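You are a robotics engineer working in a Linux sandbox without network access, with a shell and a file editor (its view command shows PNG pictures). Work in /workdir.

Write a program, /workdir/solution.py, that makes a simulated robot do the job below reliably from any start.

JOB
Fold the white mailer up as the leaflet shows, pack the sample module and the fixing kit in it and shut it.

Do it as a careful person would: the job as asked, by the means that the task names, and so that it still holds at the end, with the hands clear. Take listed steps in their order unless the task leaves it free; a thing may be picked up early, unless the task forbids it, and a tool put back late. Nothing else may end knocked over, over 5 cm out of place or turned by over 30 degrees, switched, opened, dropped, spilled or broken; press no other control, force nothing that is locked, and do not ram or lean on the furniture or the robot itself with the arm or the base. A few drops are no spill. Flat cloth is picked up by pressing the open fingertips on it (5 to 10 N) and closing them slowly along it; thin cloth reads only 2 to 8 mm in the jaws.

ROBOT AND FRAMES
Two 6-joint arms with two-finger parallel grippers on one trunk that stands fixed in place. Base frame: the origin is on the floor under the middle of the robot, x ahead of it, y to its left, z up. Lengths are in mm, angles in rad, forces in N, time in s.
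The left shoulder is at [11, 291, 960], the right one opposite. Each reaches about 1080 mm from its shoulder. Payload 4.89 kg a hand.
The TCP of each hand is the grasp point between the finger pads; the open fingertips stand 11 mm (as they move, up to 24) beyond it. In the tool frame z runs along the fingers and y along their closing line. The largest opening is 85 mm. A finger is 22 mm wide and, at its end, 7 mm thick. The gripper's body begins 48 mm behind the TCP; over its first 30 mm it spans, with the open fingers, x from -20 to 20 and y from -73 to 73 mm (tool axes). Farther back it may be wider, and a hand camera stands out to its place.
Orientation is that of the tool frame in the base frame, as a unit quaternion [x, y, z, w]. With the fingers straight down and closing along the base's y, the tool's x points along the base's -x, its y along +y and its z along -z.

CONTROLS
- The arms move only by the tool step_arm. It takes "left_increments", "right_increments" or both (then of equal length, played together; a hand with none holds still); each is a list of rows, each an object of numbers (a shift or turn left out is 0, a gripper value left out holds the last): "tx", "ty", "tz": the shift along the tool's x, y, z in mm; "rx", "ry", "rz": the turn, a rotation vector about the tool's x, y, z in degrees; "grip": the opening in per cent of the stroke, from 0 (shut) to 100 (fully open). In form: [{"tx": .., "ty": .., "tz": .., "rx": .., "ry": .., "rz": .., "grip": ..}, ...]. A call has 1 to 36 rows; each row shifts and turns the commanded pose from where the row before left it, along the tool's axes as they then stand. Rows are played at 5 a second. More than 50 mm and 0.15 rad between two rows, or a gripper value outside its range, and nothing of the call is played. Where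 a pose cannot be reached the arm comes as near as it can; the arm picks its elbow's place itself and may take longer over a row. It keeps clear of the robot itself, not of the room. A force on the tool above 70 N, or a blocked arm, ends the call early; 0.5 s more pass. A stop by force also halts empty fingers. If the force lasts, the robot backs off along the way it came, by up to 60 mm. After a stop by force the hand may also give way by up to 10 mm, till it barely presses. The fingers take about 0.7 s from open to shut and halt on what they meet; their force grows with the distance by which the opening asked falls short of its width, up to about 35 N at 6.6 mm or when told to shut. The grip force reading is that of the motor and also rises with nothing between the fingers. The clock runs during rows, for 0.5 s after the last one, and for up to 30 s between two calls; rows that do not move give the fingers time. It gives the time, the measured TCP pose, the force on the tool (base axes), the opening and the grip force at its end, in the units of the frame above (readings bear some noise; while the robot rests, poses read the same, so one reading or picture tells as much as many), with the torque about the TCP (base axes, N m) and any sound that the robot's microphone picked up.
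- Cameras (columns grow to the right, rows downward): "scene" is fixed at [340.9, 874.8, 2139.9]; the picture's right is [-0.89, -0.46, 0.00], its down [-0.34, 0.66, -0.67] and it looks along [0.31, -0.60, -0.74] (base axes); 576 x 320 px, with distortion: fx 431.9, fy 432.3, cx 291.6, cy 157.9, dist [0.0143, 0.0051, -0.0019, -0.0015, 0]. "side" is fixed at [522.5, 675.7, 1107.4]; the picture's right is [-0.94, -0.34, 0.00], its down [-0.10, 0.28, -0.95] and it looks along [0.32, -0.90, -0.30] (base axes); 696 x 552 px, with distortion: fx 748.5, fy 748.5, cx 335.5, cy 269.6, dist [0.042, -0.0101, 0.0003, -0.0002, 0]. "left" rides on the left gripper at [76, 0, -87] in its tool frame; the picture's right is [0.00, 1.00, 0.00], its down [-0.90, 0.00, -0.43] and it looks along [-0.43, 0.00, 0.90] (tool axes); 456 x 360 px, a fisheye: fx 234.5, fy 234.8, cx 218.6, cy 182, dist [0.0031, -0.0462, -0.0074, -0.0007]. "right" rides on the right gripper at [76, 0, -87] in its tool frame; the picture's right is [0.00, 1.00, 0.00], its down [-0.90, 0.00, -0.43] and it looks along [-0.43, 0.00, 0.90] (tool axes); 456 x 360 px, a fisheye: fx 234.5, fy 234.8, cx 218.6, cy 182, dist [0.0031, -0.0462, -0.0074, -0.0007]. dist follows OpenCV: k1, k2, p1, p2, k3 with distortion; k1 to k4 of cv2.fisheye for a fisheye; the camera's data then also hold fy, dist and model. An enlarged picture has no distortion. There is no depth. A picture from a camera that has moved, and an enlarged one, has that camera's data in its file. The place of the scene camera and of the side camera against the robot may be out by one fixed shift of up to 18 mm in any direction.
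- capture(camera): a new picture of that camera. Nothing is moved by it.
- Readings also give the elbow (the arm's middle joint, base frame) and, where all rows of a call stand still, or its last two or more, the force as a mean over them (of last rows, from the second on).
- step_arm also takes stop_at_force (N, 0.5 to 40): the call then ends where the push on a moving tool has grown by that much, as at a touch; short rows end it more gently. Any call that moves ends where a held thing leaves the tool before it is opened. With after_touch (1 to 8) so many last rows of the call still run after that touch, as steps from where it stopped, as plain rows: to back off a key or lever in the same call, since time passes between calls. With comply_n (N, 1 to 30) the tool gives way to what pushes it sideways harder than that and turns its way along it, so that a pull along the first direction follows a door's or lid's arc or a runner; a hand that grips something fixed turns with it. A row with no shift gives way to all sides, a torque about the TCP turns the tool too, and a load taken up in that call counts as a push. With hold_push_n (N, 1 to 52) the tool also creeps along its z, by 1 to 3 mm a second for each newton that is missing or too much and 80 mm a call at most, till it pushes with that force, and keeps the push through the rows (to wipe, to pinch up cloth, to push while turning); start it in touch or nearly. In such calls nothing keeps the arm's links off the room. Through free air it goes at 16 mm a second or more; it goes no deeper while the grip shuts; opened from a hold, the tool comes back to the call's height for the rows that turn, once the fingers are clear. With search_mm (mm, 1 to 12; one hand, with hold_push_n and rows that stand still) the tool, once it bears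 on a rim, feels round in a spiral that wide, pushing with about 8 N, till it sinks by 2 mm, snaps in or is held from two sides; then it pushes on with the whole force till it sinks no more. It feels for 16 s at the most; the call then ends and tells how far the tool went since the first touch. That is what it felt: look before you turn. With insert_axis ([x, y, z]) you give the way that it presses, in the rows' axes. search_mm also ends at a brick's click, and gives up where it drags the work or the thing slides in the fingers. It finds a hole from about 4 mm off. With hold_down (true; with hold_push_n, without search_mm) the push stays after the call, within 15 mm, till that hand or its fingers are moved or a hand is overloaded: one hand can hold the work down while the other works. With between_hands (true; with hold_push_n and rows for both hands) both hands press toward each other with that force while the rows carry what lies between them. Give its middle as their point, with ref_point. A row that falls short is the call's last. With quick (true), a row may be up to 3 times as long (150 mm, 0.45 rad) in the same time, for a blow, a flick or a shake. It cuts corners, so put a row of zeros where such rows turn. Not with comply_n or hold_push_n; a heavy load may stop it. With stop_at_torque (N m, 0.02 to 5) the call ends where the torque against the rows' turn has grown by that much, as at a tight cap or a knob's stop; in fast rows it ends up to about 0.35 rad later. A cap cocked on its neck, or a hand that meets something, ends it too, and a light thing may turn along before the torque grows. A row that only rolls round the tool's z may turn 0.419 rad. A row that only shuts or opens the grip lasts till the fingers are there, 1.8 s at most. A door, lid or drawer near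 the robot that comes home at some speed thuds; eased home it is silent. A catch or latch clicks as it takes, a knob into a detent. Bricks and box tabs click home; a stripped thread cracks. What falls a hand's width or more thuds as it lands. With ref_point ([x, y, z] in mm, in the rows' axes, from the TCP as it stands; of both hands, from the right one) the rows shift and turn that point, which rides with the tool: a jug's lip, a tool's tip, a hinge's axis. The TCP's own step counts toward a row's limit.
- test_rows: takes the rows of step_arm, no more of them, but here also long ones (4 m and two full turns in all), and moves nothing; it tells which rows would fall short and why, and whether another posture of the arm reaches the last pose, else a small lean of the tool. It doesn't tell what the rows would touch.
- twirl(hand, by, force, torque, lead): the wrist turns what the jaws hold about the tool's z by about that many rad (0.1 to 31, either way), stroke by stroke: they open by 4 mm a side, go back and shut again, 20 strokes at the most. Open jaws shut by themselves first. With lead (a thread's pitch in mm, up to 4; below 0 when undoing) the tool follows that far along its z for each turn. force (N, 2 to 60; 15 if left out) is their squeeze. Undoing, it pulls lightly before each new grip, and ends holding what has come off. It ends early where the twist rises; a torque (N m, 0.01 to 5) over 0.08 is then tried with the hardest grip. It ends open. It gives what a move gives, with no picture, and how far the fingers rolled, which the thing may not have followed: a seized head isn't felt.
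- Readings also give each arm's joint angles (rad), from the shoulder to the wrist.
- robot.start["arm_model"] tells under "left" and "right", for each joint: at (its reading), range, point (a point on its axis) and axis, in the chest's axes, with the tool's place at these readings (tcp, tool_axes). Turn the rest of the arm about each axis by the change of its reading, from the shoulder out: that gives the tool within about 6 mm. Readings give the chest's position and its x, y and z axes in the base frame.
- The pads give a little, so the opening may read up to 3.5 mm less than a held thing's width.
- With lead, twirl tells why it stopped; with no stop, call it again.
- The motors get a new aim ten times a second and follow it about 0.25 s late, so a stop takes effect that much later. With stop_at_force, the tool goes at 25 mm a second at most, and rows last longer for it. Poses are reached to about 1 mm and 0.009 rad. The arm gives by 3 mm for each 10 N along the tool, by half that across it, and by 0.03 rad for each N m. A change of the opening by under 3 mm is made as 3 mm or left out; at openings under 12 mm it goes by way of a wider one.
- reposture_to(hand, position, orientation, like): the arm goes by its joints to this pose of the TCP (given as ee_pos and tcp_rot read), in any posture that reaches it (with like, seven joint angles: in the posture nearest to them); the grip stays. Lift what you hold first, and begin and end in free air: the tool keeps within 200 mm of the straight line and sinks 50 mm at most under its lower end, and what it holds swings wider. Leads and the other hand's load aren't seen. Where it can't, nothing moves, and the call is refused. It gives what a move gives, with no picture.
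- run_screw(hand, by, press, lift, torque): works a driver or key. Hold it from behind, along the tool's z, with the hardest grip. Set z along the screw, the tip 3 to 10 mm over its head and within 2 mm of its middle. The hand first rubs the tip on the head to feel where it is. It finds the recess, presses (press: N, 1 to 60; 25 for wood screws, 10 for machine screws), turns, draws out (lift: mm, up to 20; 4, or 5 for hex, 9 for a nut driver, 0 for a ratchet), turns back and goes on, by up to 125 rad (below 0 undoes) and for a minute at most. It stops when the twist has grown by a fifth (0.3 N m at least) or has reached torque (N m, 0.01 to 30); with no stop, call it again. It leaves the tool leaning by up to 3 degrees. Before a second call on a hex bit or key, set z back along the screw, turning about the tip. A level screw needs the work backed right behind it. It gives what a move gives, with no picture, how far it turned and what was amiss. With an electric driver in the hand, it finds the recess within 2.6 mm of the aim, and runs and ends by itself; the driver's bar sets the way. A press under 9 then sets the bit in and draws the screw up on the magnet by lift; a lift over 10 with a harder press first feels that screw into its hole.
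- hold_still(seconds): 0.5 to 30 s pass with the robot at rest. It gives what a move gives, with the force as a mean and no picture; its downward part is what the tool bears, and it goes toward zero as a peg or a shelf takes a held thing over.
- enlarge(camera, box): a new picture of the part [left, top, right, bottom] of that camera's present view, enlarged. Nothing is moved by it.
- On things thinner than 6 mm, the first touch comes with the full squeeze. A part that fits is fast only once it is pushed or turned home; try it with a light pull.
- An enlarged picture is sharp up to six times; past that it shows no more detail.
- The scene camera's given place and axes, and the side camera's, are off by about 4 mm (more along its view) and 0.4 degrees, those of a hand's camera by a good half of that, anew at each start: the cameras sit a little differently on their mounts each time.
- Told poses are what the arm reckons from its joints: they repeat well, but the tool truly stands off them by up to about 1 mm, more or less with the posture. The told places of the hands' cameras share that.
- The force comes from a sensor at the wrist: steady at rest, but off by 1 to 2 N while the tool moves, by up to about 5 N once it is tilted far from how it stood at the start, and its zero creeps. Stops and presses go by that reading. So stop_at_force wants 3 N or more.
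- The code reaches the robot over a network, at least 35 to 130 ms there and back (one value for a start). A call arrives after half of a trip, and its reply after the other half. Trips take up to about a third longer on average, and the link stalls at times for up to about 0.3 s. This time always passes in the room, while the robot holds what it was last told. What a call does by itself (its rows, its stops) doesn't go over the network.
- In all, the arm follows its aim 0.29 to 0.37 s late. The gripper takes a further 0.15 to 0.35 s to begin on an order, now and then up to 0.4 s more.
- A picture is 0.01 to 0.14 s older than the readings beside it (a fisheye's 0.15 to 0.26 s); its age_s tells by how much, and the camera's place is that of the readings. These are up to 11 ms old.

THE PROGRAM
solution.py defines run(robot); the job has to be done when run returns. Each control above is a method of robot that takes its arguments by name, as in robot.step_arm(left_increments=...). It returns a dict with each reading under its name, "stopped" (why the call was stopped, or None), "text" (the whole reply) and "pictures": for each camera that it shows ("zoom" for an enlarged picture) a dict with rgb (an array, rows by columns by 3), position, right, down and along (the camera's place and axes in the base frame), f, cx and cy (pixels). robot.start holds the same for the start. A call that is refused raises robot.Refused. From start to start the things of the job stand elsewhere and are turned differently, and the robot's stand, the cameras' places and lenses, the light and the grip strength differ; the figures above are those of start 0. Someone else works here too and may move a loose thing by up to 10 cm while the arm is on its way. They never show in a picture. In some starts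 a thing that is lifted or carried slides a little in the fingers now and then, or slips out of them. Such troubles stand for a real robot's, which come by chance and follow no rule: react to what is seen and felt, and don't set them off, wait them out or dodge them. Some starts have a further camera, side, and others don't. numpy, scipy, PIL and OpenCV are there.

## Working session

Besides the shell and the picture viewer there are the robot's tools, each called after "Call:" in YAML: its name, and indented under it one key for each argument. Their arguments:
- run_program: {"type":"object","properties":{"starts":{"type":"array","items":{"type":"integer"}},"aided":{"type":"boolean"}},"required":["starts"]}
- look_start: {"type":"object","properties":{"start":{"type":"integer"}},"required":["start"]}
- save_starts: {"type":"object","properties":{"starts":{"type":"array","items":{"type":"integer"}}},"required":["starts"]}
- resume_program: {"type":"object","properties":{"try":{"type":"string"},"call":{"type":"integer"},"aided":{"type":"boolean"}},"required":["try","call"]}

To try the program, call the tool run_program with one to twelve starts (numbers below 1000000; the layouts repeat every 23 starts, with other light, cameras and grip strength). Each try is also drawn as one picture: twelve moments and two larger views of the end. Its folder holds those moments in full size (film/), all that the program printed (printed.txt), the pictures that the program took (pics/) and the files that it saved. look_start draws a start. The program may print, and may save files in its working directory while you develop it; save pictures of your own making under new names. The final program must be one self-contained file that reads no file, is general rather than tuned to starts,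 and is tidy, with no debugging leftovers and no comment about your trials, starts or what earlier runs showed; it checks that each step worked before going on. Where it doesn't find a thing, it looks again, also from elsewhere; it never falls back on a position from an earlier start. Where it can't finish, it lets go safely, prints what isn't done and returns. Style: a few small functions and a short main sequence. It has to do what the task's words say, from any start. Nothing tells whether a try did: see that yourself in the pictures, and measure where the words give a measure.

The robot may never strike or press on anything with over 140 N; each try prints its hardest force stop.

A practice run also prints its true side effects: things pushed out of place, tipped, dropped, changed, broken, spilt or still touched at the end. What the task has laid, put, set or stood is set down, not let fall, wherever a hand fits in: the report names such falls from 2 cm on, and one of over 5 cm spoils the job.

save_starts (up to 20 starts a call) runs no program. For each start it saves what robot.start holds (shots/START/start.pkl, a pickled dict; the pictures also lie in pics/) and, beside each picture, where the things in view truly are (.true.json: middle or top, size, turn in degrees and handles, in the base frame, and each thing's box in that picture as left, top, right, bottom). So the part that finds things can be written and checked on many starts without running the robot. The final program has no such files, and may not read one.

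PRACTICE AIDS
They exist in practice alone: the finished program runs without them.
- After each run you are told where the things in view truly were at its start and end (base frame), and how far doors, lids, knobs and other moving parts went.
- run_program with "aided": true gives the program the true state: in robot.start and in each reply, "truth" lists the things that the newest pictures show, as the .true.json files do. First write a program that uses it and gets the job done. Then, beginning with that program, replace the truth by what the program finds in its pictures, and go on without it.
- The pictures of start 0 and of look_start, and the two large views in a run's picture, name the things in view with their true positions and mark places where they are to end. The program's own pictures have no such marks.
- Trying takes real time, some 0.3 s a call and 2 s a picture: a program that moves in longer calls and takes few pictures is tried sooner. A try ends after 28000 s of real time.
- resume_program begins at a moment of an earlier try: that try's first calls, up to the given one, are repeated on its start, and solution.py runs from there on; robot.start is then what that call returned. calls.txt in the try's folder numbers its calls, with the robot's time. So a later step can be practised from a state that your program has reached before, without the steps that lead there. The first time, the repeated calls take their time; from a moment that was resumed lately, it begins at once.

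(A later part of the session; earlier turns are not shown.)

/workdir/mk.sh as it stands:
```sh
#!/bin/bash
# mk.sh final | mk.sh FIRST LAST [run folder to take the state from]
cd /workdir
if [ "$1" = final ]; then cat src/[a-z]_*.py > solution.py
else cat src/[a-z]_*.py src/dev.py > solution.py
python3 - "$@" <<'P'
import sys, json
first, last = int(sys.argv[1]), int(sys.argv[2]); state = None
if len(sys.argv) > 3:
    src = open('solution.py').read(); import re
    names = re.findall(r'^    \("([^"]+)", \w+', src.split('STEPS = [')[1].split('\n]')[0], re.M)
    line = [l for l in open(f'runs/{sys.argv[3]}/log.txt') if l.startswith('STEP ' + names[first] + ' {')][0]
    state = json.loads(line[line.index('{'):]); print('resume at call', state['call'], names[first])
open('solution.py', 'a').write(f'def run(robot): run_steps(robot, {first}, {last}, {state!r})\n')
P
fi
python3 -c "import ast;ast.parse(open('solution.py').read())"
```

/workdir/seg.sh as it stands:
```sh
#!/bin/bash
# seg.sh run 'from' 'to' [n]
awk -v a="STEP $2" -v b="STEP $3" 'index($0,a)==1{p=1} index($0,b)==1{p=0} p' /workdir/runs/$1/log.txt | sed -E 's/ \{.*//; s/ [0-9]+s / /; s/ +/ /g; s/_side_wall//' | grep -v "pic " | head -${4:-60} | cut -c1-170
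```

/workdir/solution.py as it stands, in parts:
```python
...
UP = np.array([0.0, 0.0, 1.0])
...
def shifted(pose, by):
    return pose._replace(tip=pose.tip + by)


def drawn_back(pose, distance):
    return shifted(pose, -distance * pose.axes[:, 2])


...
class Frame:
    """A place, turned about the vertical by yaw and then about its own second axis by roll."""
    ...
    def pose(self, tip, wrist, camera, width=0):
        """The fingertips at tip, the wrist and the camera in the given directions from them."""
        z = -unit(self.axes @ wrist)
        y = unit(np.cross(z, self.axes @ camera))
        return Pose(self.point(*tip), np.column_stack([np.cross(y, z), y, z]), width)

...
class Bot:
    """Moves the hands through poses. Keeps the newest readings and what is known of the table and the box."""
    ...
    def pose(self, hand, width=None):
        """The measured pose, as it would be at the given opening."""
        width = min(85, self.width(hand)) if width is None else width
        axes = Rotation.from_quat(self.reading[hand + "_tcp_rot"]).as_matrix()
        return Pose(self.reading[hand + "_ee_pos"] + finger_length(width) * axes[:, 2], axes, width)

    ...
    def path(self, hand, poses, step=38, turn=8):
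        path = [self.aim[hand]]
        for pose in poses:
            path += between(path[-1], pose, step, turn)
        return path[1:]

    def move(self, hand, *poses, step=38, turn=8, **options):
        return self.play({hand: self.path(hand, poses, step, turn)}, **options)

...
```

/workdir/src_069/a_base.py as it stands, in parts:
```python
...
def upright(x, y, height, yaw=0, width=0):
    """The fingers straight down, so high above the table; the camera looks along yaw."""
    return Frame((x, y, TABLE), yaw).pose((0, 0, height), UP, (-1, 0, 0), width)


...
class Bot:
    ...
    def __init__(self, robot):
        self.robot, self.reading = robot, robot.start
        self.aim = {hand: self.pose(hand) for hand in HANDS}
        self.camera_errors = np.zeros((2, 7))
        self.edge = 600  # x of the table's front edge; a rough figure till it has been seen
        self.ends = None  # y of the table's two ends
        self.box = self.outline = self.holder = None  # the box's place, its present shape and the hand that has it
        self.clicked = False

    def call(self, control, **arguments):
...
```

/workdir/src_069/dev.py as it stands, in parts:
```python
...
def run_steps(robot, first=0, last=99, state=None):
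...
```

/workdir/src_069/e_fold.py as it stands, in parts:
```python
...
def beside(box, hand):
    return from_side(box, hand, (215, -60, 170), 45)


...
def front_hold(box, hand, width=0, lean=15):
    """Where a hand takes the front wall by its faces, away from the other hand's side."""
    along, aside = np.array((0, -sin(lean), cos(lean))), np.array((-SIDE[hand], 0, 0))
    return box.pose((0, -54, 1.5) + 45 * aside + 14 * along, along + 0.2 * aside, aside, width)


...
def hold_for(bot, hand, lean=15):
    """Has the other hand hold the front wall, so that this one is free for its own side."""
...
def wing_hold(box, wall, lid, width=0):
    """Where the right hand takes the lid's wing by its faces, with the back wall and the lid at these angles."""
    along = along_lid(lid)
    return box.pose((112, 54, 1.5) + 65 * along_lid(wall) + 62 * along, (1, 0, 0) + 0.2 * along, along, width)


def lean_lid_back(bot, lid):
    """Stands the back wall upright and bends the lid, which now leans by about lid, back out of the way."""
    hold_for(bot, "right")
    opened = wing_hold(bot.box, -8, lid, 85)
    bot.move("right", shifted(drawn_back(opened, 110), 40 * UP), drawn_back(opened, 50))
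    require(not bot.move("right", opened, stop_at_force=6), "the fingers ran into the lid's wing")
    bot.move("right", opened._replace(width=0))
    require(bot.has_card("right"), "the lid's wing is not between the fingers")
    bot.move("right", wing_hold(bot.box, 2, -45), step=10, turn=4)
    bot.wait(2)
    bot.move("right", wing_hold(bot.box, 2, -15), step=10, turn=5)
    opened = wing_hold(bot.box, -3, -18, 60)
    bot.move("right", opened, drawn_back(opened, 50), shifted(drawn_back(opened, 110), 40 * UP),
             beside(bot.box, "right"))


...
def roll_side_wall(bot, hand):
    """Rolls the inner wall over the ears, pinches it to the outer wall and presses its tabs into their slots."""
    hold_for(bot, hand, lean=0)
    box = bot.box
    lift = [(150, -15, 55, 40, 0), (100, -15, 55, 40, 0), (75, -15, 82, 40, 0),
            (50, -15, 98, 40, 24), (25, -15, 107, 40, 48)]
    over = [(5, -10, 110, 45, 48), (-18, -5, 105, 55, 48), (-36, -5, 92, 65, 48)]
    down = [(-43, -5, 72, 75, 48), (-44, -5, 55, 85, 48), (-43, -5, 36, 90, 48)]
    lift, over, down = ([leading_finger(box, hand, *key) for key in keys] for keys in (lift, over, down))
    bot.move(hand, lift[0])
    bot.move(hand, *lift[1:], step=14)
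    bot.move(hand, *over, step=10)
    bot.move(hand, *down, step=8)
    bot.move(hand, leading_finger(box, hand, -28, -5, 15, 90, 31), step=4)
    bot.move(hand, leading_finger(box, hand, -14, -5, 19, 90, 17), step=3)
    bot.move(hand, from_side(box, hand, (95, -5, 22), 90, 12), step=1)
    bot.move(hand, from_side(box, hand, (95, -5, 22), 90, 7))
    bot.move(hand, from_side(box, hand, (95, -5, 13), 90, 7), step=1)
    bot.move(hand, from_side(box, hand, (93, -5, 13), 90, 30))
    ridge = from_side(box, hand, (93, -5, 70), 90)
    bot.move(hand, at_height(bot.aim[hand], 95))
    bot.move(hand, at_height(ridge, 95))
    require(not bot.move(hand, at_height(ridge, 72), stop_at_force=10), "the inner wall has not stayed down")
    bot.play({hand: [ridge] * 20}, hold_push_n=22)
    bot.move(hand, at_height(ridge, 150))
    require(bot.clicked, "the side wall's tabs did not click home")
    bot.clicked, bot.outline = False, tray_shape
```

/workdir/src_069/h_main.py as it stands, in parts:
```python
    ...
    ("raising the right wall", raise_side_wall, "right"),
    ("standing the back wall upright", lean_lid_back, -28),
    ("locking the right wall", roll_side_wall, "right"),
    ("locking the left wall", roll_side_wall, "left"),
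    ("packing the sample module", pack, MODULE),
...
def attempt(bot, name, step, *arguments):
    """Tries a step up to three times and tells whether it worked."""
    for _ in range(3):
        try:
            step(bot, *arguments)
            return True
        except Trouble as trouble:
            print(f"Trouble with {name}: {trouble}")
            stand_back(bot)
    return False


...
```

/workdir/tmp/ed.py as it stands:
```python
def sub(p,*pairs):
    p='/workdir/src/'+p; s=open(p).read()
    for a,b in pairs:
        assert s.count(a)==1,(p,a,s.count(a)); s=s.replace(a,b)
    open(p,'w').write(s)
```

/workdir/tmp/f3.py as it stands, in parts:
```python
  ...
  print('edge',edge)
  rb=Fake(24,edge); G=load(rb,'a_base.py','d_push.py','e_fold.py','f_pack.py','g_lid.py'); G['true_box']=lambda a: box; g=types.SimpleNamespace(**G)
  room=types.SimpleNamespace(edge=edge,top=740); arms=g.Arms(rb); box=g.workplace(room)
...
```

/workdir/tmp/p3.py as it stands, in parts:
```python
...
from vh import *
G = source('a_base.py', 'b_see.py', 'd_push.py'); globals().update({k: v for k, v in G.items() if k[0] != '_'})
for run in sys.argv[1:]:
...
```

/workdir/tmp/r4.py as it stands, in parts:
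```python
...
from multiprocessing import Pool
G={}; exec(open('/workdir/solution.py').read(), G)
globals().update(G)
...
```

```bash
cd /workdir && ./seg.sh 071_start241 "standing" zz 80; for r in 069 070 071; do awk '{d=$2-p; p=$2; if ($1>199 && $1<227) printf "%s:%.1f ", $1,d} END{print ""}' runs/${r}_start241/calls.txt; done
```

```text
STEP standing the back wall upright
 BOXERR uv [0. 0.] 0.0
#200 hold_for:770 l F=-1,0,0 w=2.7 z=15 F=75 B=78 L=-18 lo=45 lfe=86 rfe=86 lbe=87 rbe=86 box(707,-60,742;-90,0) mod(790,282,752;-180,0) kit(752,-655,749;143,0) 
#201 hold_for:776 r F=-1,-1,3 w=0.0 z=169 
#202 lean_lid_back:794 r F=-2,-2,5 w=85.2 z=129 
#203 lean_lid_back:795 r F=-2,-2,5 w=85.2 z=120 ro=46 
#204 lean_lid_back:796 r F=-1,-2,5 w=2.7 z=120 B=81 
#205 lean_lid_back:798 r F=1,-4,7 w=3.3 z=111 B=88 L=-42 
#207 lean_lid_back:800 r F=-2,-1,5 w=2.7 z=126 B=92 L=-18 rbe=88 
#208 lean_lid_back:802 r F=-1,-2,4 w=0.0 z=170 B=82 rbe=86 
STEP locking the right wall
 BOXERR uv [0. 0.] 0.0
#209 hold_for:770 l F=-1,1,0 w=2.7 z=16 F=90 
#210 hold_for:776 r F=-1,-1,3 w=0.0 z=170 
#211 roll:875 r F=-1,-1,4 w=0.0 z=55 
#212 roll:876 r F=-1,-2,4 w=48.3 z=89 ro=78 rt=3 ri=2 rfe=88 
#213 roll:877 r F=0,-3,3 w=48.3 z=82 ro=90 rt=44 ri=12 rfe=90 rbe=90 
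#214 roll:878 r F=0,1,3 w=48.3 z=37 rt=87 ri=42 
#215 roll:879 r F=0,2,2 w=30.9 z=15 B=84 rt=90 ri=68 
#216 roll:880 r F=0,2,-2 w=18.0 z=18 rt=77 ri=93 
#217 roll:881 r F=0,1,0 w=13.5 z=22 rt=69 ri=109 
#218 roll:882 r F=-1,0,0 w=9.3 z=22 
#219 roll:883 r F=-6,-1,20 w=9.3 z=22 rt=71 
#220 roll:884 r F=0,1,1 w=30.3 z=13 ro=89 ri=96 
#221 roll:886 r F=0,0,0 w=30.3 z=95 ro=50 rt=49 ri=63 rfe=86 rbe=86 
#222 roll:887 r F=0,0,0 w=0.0 z=94 
#223 roll:888 r F=0,0,2 w=0.0 z=72 rt=51 ri=66 
#224 roll:889 r F=-4,2,22 w=0.0 z=68 rt=49 ri=71 rbe=90 
#225 roll:890 r F=0,0,0 w=0.0 z=140 ri=63 rbe=86 
PRINT Trouble with locking the right wall: the side wall's tabs did not click home
#226 withdraw:229 r F=0,1,0 w=0.0 z=145 
#227 withdraw:231 r F=0,1,0 w=0.0 z=290 
#228 hold_for:770 l F=-1,0,0 w=2.7 z=16 
#229 hold_for:776 r F=-1,-1,4 w=0.0 z=170 
#230 roll:875 r F=-1,-1,4 w=0.0 z=55 
#231 roll:876 r F=-2,-1,4 w=48.0 z=89 
#232 roll:877 r F=-1,0,2 w=48.0 z=83 
#233 roll:878 r F=2,0,7 w=53.7 z=41 B=87 ro=66 rt=52 rbe=140 
#234 roll:879 r F=-2,-2,6 w=49.5 z=30 ro=53 rt=72 ri=42 rbe=86 STOP stopped in row 6 (right hand): the held thing left the tool; stopped in row 6 (right hand): the held t
#235 roll:879 r F=-3,-5,7 w=48.3 z=29 ro=51 rt=85 ri=29 STOP stopped in row 1 (right hand): the held thing left the tool; stopped in row 1 (right hand): the held thing le
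PRINT Trouble with locking the right wall: stopped in row 1 (right hand): the held thing left the tool; the commanded pose is now the measured one
#236 withdraw:229 r F=-2,1,4 w=61.5 z=33 ro=48 rt=64 ri=55 rbe=89 
#237 withdraw:231 r F=0,0,0 w=0.0 z=286 rbe=86 
#238 hold_for:770 l F=-1,0,0 w=2.7 z=17 
#239 hold_for:776 r F=-1,-1,3 w=0.0 z=170 B=86 rt=50 
#240 roll:875 r F=-1,-1,4 w=0.0 z=55 
#241 roll:876 r F=-1,-2,4 w=48.9 z=89 
#242 roll:877 r F=0,-1,2 w=48.9 z=82 ro=50 rt=53 ri=57 
#243 roll:878 r F=1,0,6 w=53.7 z=41 ro=66 rt=55 ri=61 rbe=132 
#244 roll:879 r F=-7,-10,26 w=50.1 z=29 ro=54 rt=90 ri=24 rbe=85 
#245 roll:880 r F=-1,-4,12 w=50.1 z=28 ro=49 rt=86 ri=30 
#246 roll:881 r F=0,-3,5 w=50.1 z=27 B=87 rt=81 ri=36 
#247 roll:882 r F=0,-2,5 w=50.1 z=27 
#248 roll:883 r F=-3,-6,21 w=50.1 z=26 ro=47 
#249 roll:884 r F=-3,-8,21 w=50.4 z=25 rt=84 ri=33 
#250 roll:886 r F=0,1,-1 w=37.5 z=79 ro=68 rt=32 ri=30 rfe=88 rbe=86 STOP stopped in row 3 (right hand): the held thing left the tool; stopped in row 3 (right hand): the 
PRINT Trouble with locking the right wall: stopped in row 3 (right hand): the held thing left the tool; the commanded pose is now the measured one
#251 withdraw:229 r F=-1,1,0 w=55.2 z=83 ro=24 rt=48 ri=54 rfe=86 
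#252 withdraw:231 r F=0,1,0 w=0.0 z=290 ro=38 
PRINT GAVE UP at locking the right wall
200:0.9 201:1.1 202:4.3 203:2.6 204:1.5 205:1.7 206:2.6 207:1.9 208:4.8 209:1.5 210:0.9 211:1.5 212:2.8 213:2.1 214:2.3 215:2.0 216:1.5 217:1.5 218:1.3 219:2.6 220:1.5 221:1.3 222:1.3 223:1.6 224:4.6 225:1.3 226:0.9 
200:0.9 201:1.1 202:4.5 203:2.6 204:1.5 205:1.7 206:2.6 207:1.9 208:4.7 209:1.5 210:0.8 211:1.5 212:2.9 213:2.1 214:2.2 215:2.0 216:1.3 217:1.5 218:1.1 219:2.6 220:1.5 221:1.3 222:1.5 223:1.6 224:4.6 225:1.3 
200:0.9 201:1.1 202:4.3 203:2.6 204:1.5 205:1.7 206:2.6 207:1.9 208:4.8 209:1.5 210:0.9 211:1.5 212:2.8 213:2.1 214:2.3 215:2.0 216:1.5 217:1.5 218:1.3 219:2.6 220:1.5 221:1.3 222:1.3 223:1.6 224:4.6 225:1.3 226:0.9 
```

```bash
cd /workdir && python3 - <<'E'
import sys; sys.path.insert(0,'tmp')
from ed import sub
sub('e_fold.py',
('''    opened = wing_hold(bot.box, -3, -18, 60)
    bot.move("right", opened, drawn_back(opened, 50), shifted(drawn_back(opened, 110), 40 * UP),
             beside(bot.box, "right"))
''','''    bot.move("right", wing_hold(bot.box, 2, -15, 60))
    opened = wing_hold(bot.box, -3, -18, 60)
    bot.move("right", opened, drawn_back(opened, 50), shifted(drawn_back(opened, 110), 40 * UP),
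             beside(bot.box, "right"))
'''))
E
cat > tmp/t241.sh <<'X'
#!/bin/bash
cd /workdir; cat src/[a-z]_*.py src/dev.py > solution.py && cat >> solution.py <<E
def run(robot):
    state = dict({'edge': 592.0, 'ends': [-840.0, 370.0], 'errors': [[0.069, 0.043, 0.434, -0.045, 0.855, 0.458, 0.569], [-0.036, 0.136, -0.662, -0.11, -0.166, 0.005, 1.113]]}, call=$1, holder='left', outline='ENDS_UP', box=[707,-60,740,-90])
    box = Frame((707,-60,740),-90); state['aim'] = {'left': tuple(front_hold(box,'left', 0, 15 if $1 == 199 else 0)), 'right': tuple(beside(box,'right') if $1 == 199 else Bot(robot).pose('right', 0))}
    run_steps(robot, $2, $3, state)
E
X
chmod +x tmp/t241.sh; tmp/t241.sh 199 11 12; grep -h "lean_lid_back" runs/058_start2{14,16,22}/log.txt | sed -E 's/ [0-9]+s / /; s/ +/ /g; s/lean_lid_back//' | cut -c1-110
```

```text
#139 :783 r F=2,-2,-3 w=85.2 z=137 
#140 :784 r F=1,-2,-3 w=85.2 z=127 
#141 :785 r F=0,-1,-3 w=3.1 z=128 B=81 
#142 :787 r F=5,-2,0 w=3.1 z=111 B=87 L=-41 
#144 :789 r F=2,-3,-3 w=2.8 z=127 B=90 L=-15 
#145 :791 r F=2,-1,-2 w=0.0 z=169 B=89 
#215 :783 r F=2,-2,-4 w=85.2 z=129 
#216 :784 r F=2,-2,-3 w=85.2 z=121 ro=46 
#217 :785 r F=2,-1,-3 w=2.8 z=120 
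#218 :787 r F=5,-4,-1 w=3.1 z=111 B=88 L=-42 box(705,-62,742;-91,0) 
#220 :789 r F=2,-3,-3 w=2.8 z=126 B=92 L=-17 lbe=87 box(707,-62,742;-90,0) 
#221 :791 r F=1,0,-2 w=0.0 z=169 B=89 lbe=86 
#160 :783 r F=-2,-3,1 w=85.3 z=138 
#161 :784 r F=-3,-3,1 w=85.3 z=128 
#162 :785 r F=-3,-3,1 w=3.2 z=128 B=83 L=3 
#163 :787 r F=0,-4,4 w=3.2 z=112 B=88 L=-42 
#165 :789 r F=-2,-3,1 w=2.8 z=127 B=92 L=-17 
#166 :791 r F=-1,-2,0 w=0.0 z=170 B=91 
#239 :783 r F=-3,-3,1 w=85.3 z=129 
#240 :784 r F=-2,-3,1 w=85.3 z=120 ro=40 
#241 :785 r F=-2,-3,1 w=2.8 z=120 B=81 
#242 :787 r F=0,-5,3 w=3.2 z=111 B=88 L=-42 box(703,-55,742;-90,0) 
#244 :789 r F=-3,-2,1 w=2.8 z=126 B=92 L=-18 lbe=88 box(705,-55,742;-90,0) 
#245 :791 r F=-2,-2,0 w=0.0 z=169 B=91 lbe=86 
#169 :783 r F=0,0,1 w=85.3 z=137 
#170 :784 r F=1,0,1 w=85.3 z=128 
#171 :785 r F=0,1,1 w=3.1 z=127 B=83 L=4 
#172 :787 r F=3,0,2 w=3.1 z=111 B=87 L=-41 
#174 :789 r F=1,1,2 w=2.9 z=126 B=91 L=-16 
#175 :791 r F=1,1,0 w=0.0 z=169 
#232 :783 r F=1,1,1 w=85.3 z=129 
#233 :784 r F=0,0,1 w=85.3 z=120 ro=46 
#234 :785 r F=0,0,1 w=2.9 z=120 B=81 L=-18 
#235 :787 r F=4,-1,2 w=3.1 z=111 B=88 L=-41 
#237 :789 r F=0,1,0 w=2.9 z=126 B=92 L=-18 lbe=88 
#238 :791 r F=1,1,0 w=0.0 z=170 B=89 lbe=86 
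```

Call:
resume_program:
  try: "069_start241"
  call: 199
  aided: true

```text
start 241: the program ran to its end; ended at 399 s after 10 calls; force stops 0; side effects: sp box front is still touched; picture: runs/072_start241/film.png
truly, at the start (base frame, mm): white mailer middle [763.0, -333.0, 741.0], turned -98.0 degrees; sample module middle [753.0, 108.0, 752.0], turned 148.0 degrees; white mailer inside top [767.0, -333.0, 743.0], turned -98.0 degrees; fixing kit middle [752.0, -655.0, 749.0], turned 143.0 degrees; white mailer left inner wall middle [790.0, -132.0, 741.0], turned to 0.0 degrees (shut 90.0, open 0.0); white mailer left wall top middle [785.0, -167.0, 741.0], turned to 0.0 degrees (shut 90.0, open 0.0); white mailer left front ear middle [694.0, -203.0, 741.0], turned to -0.0 degrees (shut 90.0, open 0.0); white mailer left outer wall middle [780.0, -203.0, 741.0], turned to -0.0 degrees (shut 90.0, open 0.0); white mailer left back ear middle [863.0, -226.0, 741.0], turned to 0.0 degrees (shut 90.0, open 0.0)
truly, at the end (base frame, mm): white mailer middle [707.0, -59.0, 742.0], turned -90.0 degrees; sample module middle [790.0, 282.0, 752.0], turned -180.0 degrees; white mailer inside top [711.0, -59.0, 743.0], turned -90.0 degrees; fixing kit middle [752.0, -655.0, 749.0], turned 143.0 degrees; white mailer front wall middle [644.0, -59.0, 773.0], turned to 74.8 degrees (shut 90.0, open 0.0); white mailer left front ear middle [668.0, 37.0, 778.0], turned to 86.0 degrees (shut 90.0, open 0.0); white mailer left outer wall middle [707.0, 62.0, 765.0], turned to 45.3 degrees (shut 90.0, open 0.0); white mailer left back ear middle [737.0, 37.0, 772.0], turned to 86.8 degrees (shut 90.0, open 0.0); white mailer left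 wall top middle [707.0, 87.0, 790.0], turned to 1.0 degrees (shut 90.0, open 0.0); white mailer back wall middle [760.0, -60.0, 774.0], turned to 90.4 degrees (shut 90.0, open 0.0); white mailer right inner wall middle [706.0, -230.0, 816.0], turned to 0.9 degrees (shut 90.0, open 0.0); white mailer left inner wall middle [707.0, 111.0, 816.0], turned to 0.8 degrees (shut 90.0, open 0.0); white mailer right front ear middle [667.0, -156.0, 778.0], turned to 85.6 degrees (shut 90.0, open 0.0); white mailer lid middle [776.0, -60.0, 857.0], turned to -17.7 degrees (shut 90.0, open 0.0); white mailer left lid wing middle [776.0, 51.0, 857.0], turned to 0.0 degrees (shut 90.0, open 0.0); white mailer right wall top middle [706.0, -206.0, 790.0], turned to 1.3 degrees (shut 90.0, open 0.0)
truly, parts that move: white mailer left inner wall turns from 90 (shut) to 0 (open) degrees: 0 at the start, 0 to 0.9 on the way, 0.8 at the end; white mailer left wall top turns from 90 (shut) to 0 (open) degrees: 0 at the start, 0 to 1 on the way, 1 at the end; white mailer left front ear turns from 90 (shut) to 0 (open) degrees: -0 at the start, -0 to 86 on the way, 86 at the end; white mailer left outer wall turns from 90 (shut) to 0 (open) degrees: -0 at the start, -0 to 45.3 on the way, 45.3 at the end; white mailer left back ear turns from 90 (shut) to 0 (open) degrees: 0 at the start, 0 to 88 on the way, 86.8 at the end; white mailer front wall turns from 90 (shut) to 0 (open) degrees: 74.8 at the start, 74.8 to 75.1 on the way, 74.8 at the end; white mailer back wall turns from 90 (shut) to 0 (open) degrees: 78.4 at the start, 78.4 to 92.5 on the way, 90.4 at the end; white mailer right inner wall turns from 90 (shut) to 0 (open) degrees: 0.9 at the start, 0.9 to 0.9 on the way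, 0.9 at the end
#209 END F=75 B=90 L=-18 lo=45 ro=45 lfe=86 rfe=86 lbe=87 rbe=88 box(707,-59,742;-90,0) mod(790,282,752;-180,0) kit(752,-655,749;143,0)
```

```bash
cd /workdir && ./seg.sh 072_start241 "standing" zz 80
```

```text
STEP standing the back wall upright
 BOXERR uv [0. 0.] 0.0
#200 hold_for:770 l F=-1,0,0 w=2.7 z=15 F=75 B=78 L=-18 lo=45 lfe=86 rfe=86 lbe=87 rbe=86 box(707,-60,742;-90,0) mod(790,282,752;-180,0) kit(752,-655,749;143,0) 
#201 hold_for:776 r F=-1,-1,3 w=0.0 z=169 
#202 lean_lid_back:794 r F=-2,-2,5 w=85.2 z=129 
#203 lean_lid_back:795 r F=-2,-2,5 w=85.2 z=120 ro=46 
#204 lean_lid_back:796 r F=-1,-2,5 w=3.3 z=120 B=81 
#205 lean_lid_back:798 r F=0,-4,6 w=3.3 z=111 B=88 L=-42 
#207 lean_lid_back:800 r F=-2,-1,5 w=2.7 z=126 B=92 L=-18 rbe=88 
#208 lean_lid_back:801 r F=-2,-2,5 w=60.0 z=126 
#209 lean_lid_back:803 r F=-1,-1,3 w=0.0 z=170 B=90 
PRINT END F=75 B=90 L=-18 lo=45 ro=45 lfe=86 rfe=86 lbe=87 rbe=88 box(707,-59,742;-90,0) mod(790,282,752;-180,0) kit(752,-655,749;143,0)
```

```bash
cd /workdir && python3 - <<'E'
import sys; sys.path.insert(0,'tmp')
from ed import sub
sub('e_fold.py',
('''def lean_lid_back(bot, lid):
    """Stands the back wall upright and bends the lid, which now leans by about lid, back out of the way."""
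    hold_for(bot, "right")
''','''def lean_lid_back(bot, lid, lean=15):
    """Stands the back wall upright and bends the lid, which now leans by about lid, back out of the way."""
    hold_for(bot, "right", lean)
'''),
('''(-36, -5, 92, 65, 48)]
    down''','''(-36, -5, 92, 65, 48)]
    if bot.retrying:  # the wall may be curled by now, and the outer finger has to stand it up
        over = [(25, -15, 107, 40, 85), (-18, -5, 105, 46, 85), (-36, -5, 92, 55, 72)]
    down'''),
('''    bot.clicked, bot.outline = False, tray_shape
''','''    bot.clicked, bot.outline = False, tray_shape


def lock_first_wall(bot):
    """The right wall fits over its ears only while the front wall and the back wall stand upright."""
    lean_lid_back(bot, -28, lean=0)
    roll_side_wall(bot, "right")
'''))
sub('h_main.py',
('''    ("standing the back wall upright", lean_lid_back, -28),
    ("locking the right wall", roll_side_wall, "right"),
''','''    ("locking the right wall", lock_first_wall),
'''),
('''    for _ in range(3):
        try:
''','''    for number in range(3):
        bot.retrying = number > 0
        try:
'''))
sub('a_base.py',('        self.clicked = False\n','        self.clicked = self.retrying = False\n'))
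E
tmp/t241.sh 227 11 13; python3 - <<'E'
s=open('/workdir/solution.py').read()
s=s.replace("bot.retrying = number > 0","bot.retrying = True")
open('/workdir/solution.py','w').write(s)
E
```

```text
(no output)
```

Call:
resume_program:
  try: "069_start241"
  call: 227
  aided: true

```text
start 241: the program ran to its end; ended at 535 s after 48 calls; force stops 0; side effects: sp box front is still touched; picture: runs/073_start241/film.png
truly, at the start (base frame, mm): white mailer middle [763.0, -333.0, 741.0], turned -98.0 degrees; sample module middle [753.0, 108.0, 752.0], turned 148.0 degrees; white mailer inside top [767.0, -333.0, 743.0], turned -98.0 degrees; fixing kit middle [752.0, -655.0, 749.0], turned 143.0 degrees; white mailer left inner wall middle [790.0, -132.0, 741.0], turned to 0.0 degrees (shut 90.0, open 0.0); white mailer left wall top middle [785.0, -167.0, 741.0], turned to 0.0 degrees (shut 90.0, open 0.0); white mailer left front ear middle [694.0, -203.0, 741.0], turned to -0.0 degrees (shut 90.0, open 0.0); white mailer left outer wall middle [780.0, -203.0, 741.0], turned to -0.0 degrees (shut 90.0, open 0.0); white mailer left back ear middle [863.0, -226.0, 741.0], turned to 0.0 degrees (shut 90.0, open 0.0)
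truly, at the end (base frame, mm): white mailer middle [707.0, -60.0, 742.0], turned -90.0 degrees; sample module middle [790.0, 282.0, 752.0], turned -180.0 degrees; white mailer inside top [711.0, -60.0, 743.0], turned -90.0 degrees; fixing kit middle [752.0, -655.0, 749.0], turned 143.0 degrees; white mailer front wall middle [653.0, -60.0, 774.0], turned to 89.9 degrees (shut 90.0, open 0.0); white mailer right front ear middle [677.0, -155.0, 773.0], turned to 89.5 degrees (shut 90.0, open 0.0); white mailer right inner wall middle [707.0, -151.0, 774.0], turned to 87.5 degrees (shut 90.0, open 0.0); white mailer right outer wall middle [707.0, -158.0, 774.0], turned to 89.6 degrees (shut 90.0, open 0.0); white mailer right wall top middle [707.0, -155.0, 806.0], turned to 91.9 degrees (shut 90.0, open 0.0); white mailer left lid wing middle [779.0, 51.0, 856.0], turned to 0.0 degrees (shut 90.0, open 0.0); white mailer left wall top middle [707.0, 36.0, 806.0], turned to 92.9 degrees (shut 90.0, open 0.0); white mailer back wall middle [761.0, -60.0, 774.0], turned to 89.2 degrees (shut 90.0, open 0.0); white mailer left inner wall middle [707.0, 32.0, 774.0], turned to 86.5 degrees (shut 90.0, open 0.0); white mailer left outer wall middle [707.0, 39.0, 774.0], turned to 89.6 degrees (shut 90.0, open 0.0); white mailer lid middle [779.0, -60.0, 856.0], turned to -18.6 degrees (shut 90.0, open 0.0); white mailer left front ear middle [677.0, 36.0, 773.0], turned to 89.5 degrees (shut 90.0, open 0.0)
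truly, parts that move: white mailer left inner wall turns from 90 (shut) to 0 (open) degrees: 0 at the start, 0 to 109.9 on the way, 86.5 at the end; white mailer left wall top turns from 90 (shut) to 0 (open) degrees: 0 at the start, 0 to 99.4 on the way, 92.9 at the end; white mailer left front ear turns from 90 (shut) to 0 (open) degrees: -0 at the start, -0 to 90 on the way, 89.5 at the end; white mailer left outer wall turns from 90 (shut) to 0 (open) degrees: -0 at the start, -0 to 90.4 on the way, 89.6 at the end; white mailer left back ear turns from 90 (shut) to 0 (open) degrees: 0 at the start, 0 to 90 on the way, 89.9 at the end; white mailer front wall turns from 90 (shut) to 0 (open) degrees: 74.8 at the start, 74.8 to 90.3 on the way, 89.9 at the end; white mailer back wall turns from 90 (shut) to 0 (open) degrees: 78.4 at the start, 78.4 to 92.5 on the way, 89.2 at the end; white mailer right inner wall turns from 90 (shut) to 0 (open) degrees: 0.9 at the start, 0.9 to 110.2 on the way, 87.5 at the end
#275 END F=90 B=89 L=-19 lo=90 lt=93 li=86 ro=90 rt=92 ri=88 lfe=90 rfe=90 lbe=90 rbe=90 box(707,-60,742;-90,0) mod(790,282,752;-180,0) kit(752,-655,749;143,0)
```

```bash
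cd /workdir && ./seg.sh 073_start241 "locking the right" zz 80 | cut -c1-130
```

```text
STEP locking the right wall
 BOXERR uv [-0. -1.] 0.0
#228 hold_for:770 l F=-1,0,0 w=2.7 z=16 F=90 B=85 L=-19 lo=45 ri=63 lfe=86 rfe=86 lbe=87 rbe=86 box(706,-60,742;-90,0) mod(790,282
#229 hold_for:776 r F=-1,-1,3 w=0.0 z=170 
#230 lean_lid_back:794 r F=-2,-2,5 w=84.9 z=127 rt=48 
#231 lean_lid_back:795 r F=-2,-2,4 w=84.9 z=119 ro=49 
#232 lean_lid_back:796 r F=-2,-1,5 w=2.7 z=119 B=81 
#233 lean_lid_back:798 r F=0,-2,8 w=3.3 z=109 B=88 L=-42 
#235 lean_lid_back:800 r F=-2,-2,4 w=2.7 z=125 B=92 L=-18 rbe=88 
#236 lean_lid_back:801 r F=-2,-2,5 w=60.0 z=125 
#237 lean_lid_back:803 r F=-1,-1,3 w=0.0 z=169 B=91 
#238 hold_for:770 l F=-1,0,0 w=2.7 z=16 
#239 hold_for:776 r F=0,-1,3 w=0.0 z=169 
#240 roll:878 r F=-1,-1,4 w=0.0 z=54 
#241 roll:879 r F=-1,-1,3 w=47.7 z=88 rbe=86 
#242 roll:880 r F=0,-2,3 w=72.3 z=70 ro=65 
#243 roll:881 r F=0,0,1 w=48.0 z=35 B=89 ro=86 rt=59 ri=75 rfe=89 rbe=89 
#244 roll:882 r F=0,1,1 w=30.3 z=14 ro=88 rt=70 ri=89 
#245 roll:883 r F=0,2,-1 w=16.5 z=18 rt=72 ri=100 
#246 roll:884 r F=-1,2,-2 w=12.3 z=21 rt=70 ri=107 
#247 roll:885 r F=0,0,-2 w=9.3 z=20 ro=90 ri=110 
#248 roll:886 r F=-5,-1,12 w=9.3 z=18 rt=75 ri=105 
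#249 roll:887 r F=0,1,0 w=29.7 z=13 ri=104 
#250 roll:889 r F=0,1,-1 w=29.7 z=94 
#251 roll:890 r F=0,1,-1 w=0.0 z=94 
#252 roll:891 r F=0,1,0 w=0.0 z=71 
#253 roll:892 r F=-4,2,21 w=0.0 z=67 rt=93 ri=87 heard: click, click
#254 roll:893 r F=0,1,0 w=0.0 z=140 
STEP locking the left wall
 BOXERR uv [0. 0.] 0.0
#255 take_front_wall:720 r F=0,0,2 w=60.9 z=76 
#256 take_front_wall:721 r F=0,0,1 w=60.9 z=23 
#257 take_front_wall:722 r F=-2,0,1 w=2.7 z=15 
#258 let_go:743 l F=-1,0,0 w=44.1 z=19 box(708,-60,742;-90,0) 
#259 let_go:744 l F=-2,0,0 w=0.0 z=211 
#260 hold_for:776 l F=-1,0,1 w=0.0 z=171 
#261 roll:878 l F=-1,0,1 w=0.0 z=55 
#262 roll:879 l F=-2,1,1 w=48.0 z=89 lo=78 lt=3 li=2 lfe=89 lbe=88 
#263 roll:880 l F=-1,2,1 w=72.3 z=73 lo=90 lt=42 li=12 lbe=90 
#264 roll:881 l F=-1,0,2 w=48.9 z=38 lt=99 li=27 
#265 roll:882 l F=0,0,1 w=29.1 z=16 li=58 
#266 roll:883 l F=-1,-4,-2 w=19.5 z=19 lt=80 li=88 box(707,-58,743;-90,1) 
#267 roll:884 l F=0,-3,-3 w=13.5 z=22 lt=71 li=104 
#268 roll:885 l F=0,0,-4 w=9.3 z=22 li=110 
#269 roll:886 l F=-3,2,8 w=9.6 z=18 lt=77 li=103 box(707,-60,742;-90,0) 
#270 roll:887 l F=0,0,0 w=30.0 z=14 lt=79 li=100 
#271 roll:889 l F=0,0,-1 w=30.0 z=96 
#272 roll:890 l F=0,0,-1 w=0.0 z=96 
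#273 roll:891 l F=0,0,0 w=0.0 z=73 
#274 roll:892 l F=-6,0,21 w=0.0 z=67 lt=94 li=86 heard: click, click
#275 roll:893 l F=0,0,-1 w=0.0 z=138 
PRINT END F=90 B=89 L=-19 lo=90 lt=93 li=86 ro=90 rt=92 ri=88 lfe=90 rfe=90 lbe=90 rbe=90 box(707,-60,742;-90,0) mod(790,282,752;-
```

```bash
cd /workdir && ./mk.sh final && cp -r src src_074 && awk 'length>120' solution.py && wc -l solution.py && python -c "import ast;ast.parse(open('solution.py').read())" && ls
```

```text
1181 solution.py
exp
fake.py
ids.py
lib.py
log.txt
mk.sh
model.py
pics
runs
seg.sh
shots
solution.py
src
src_038
src_043
src_046
src_047
src_054
src_057
src_060
src_069
src_074
src_ok037
start0
tmp
```

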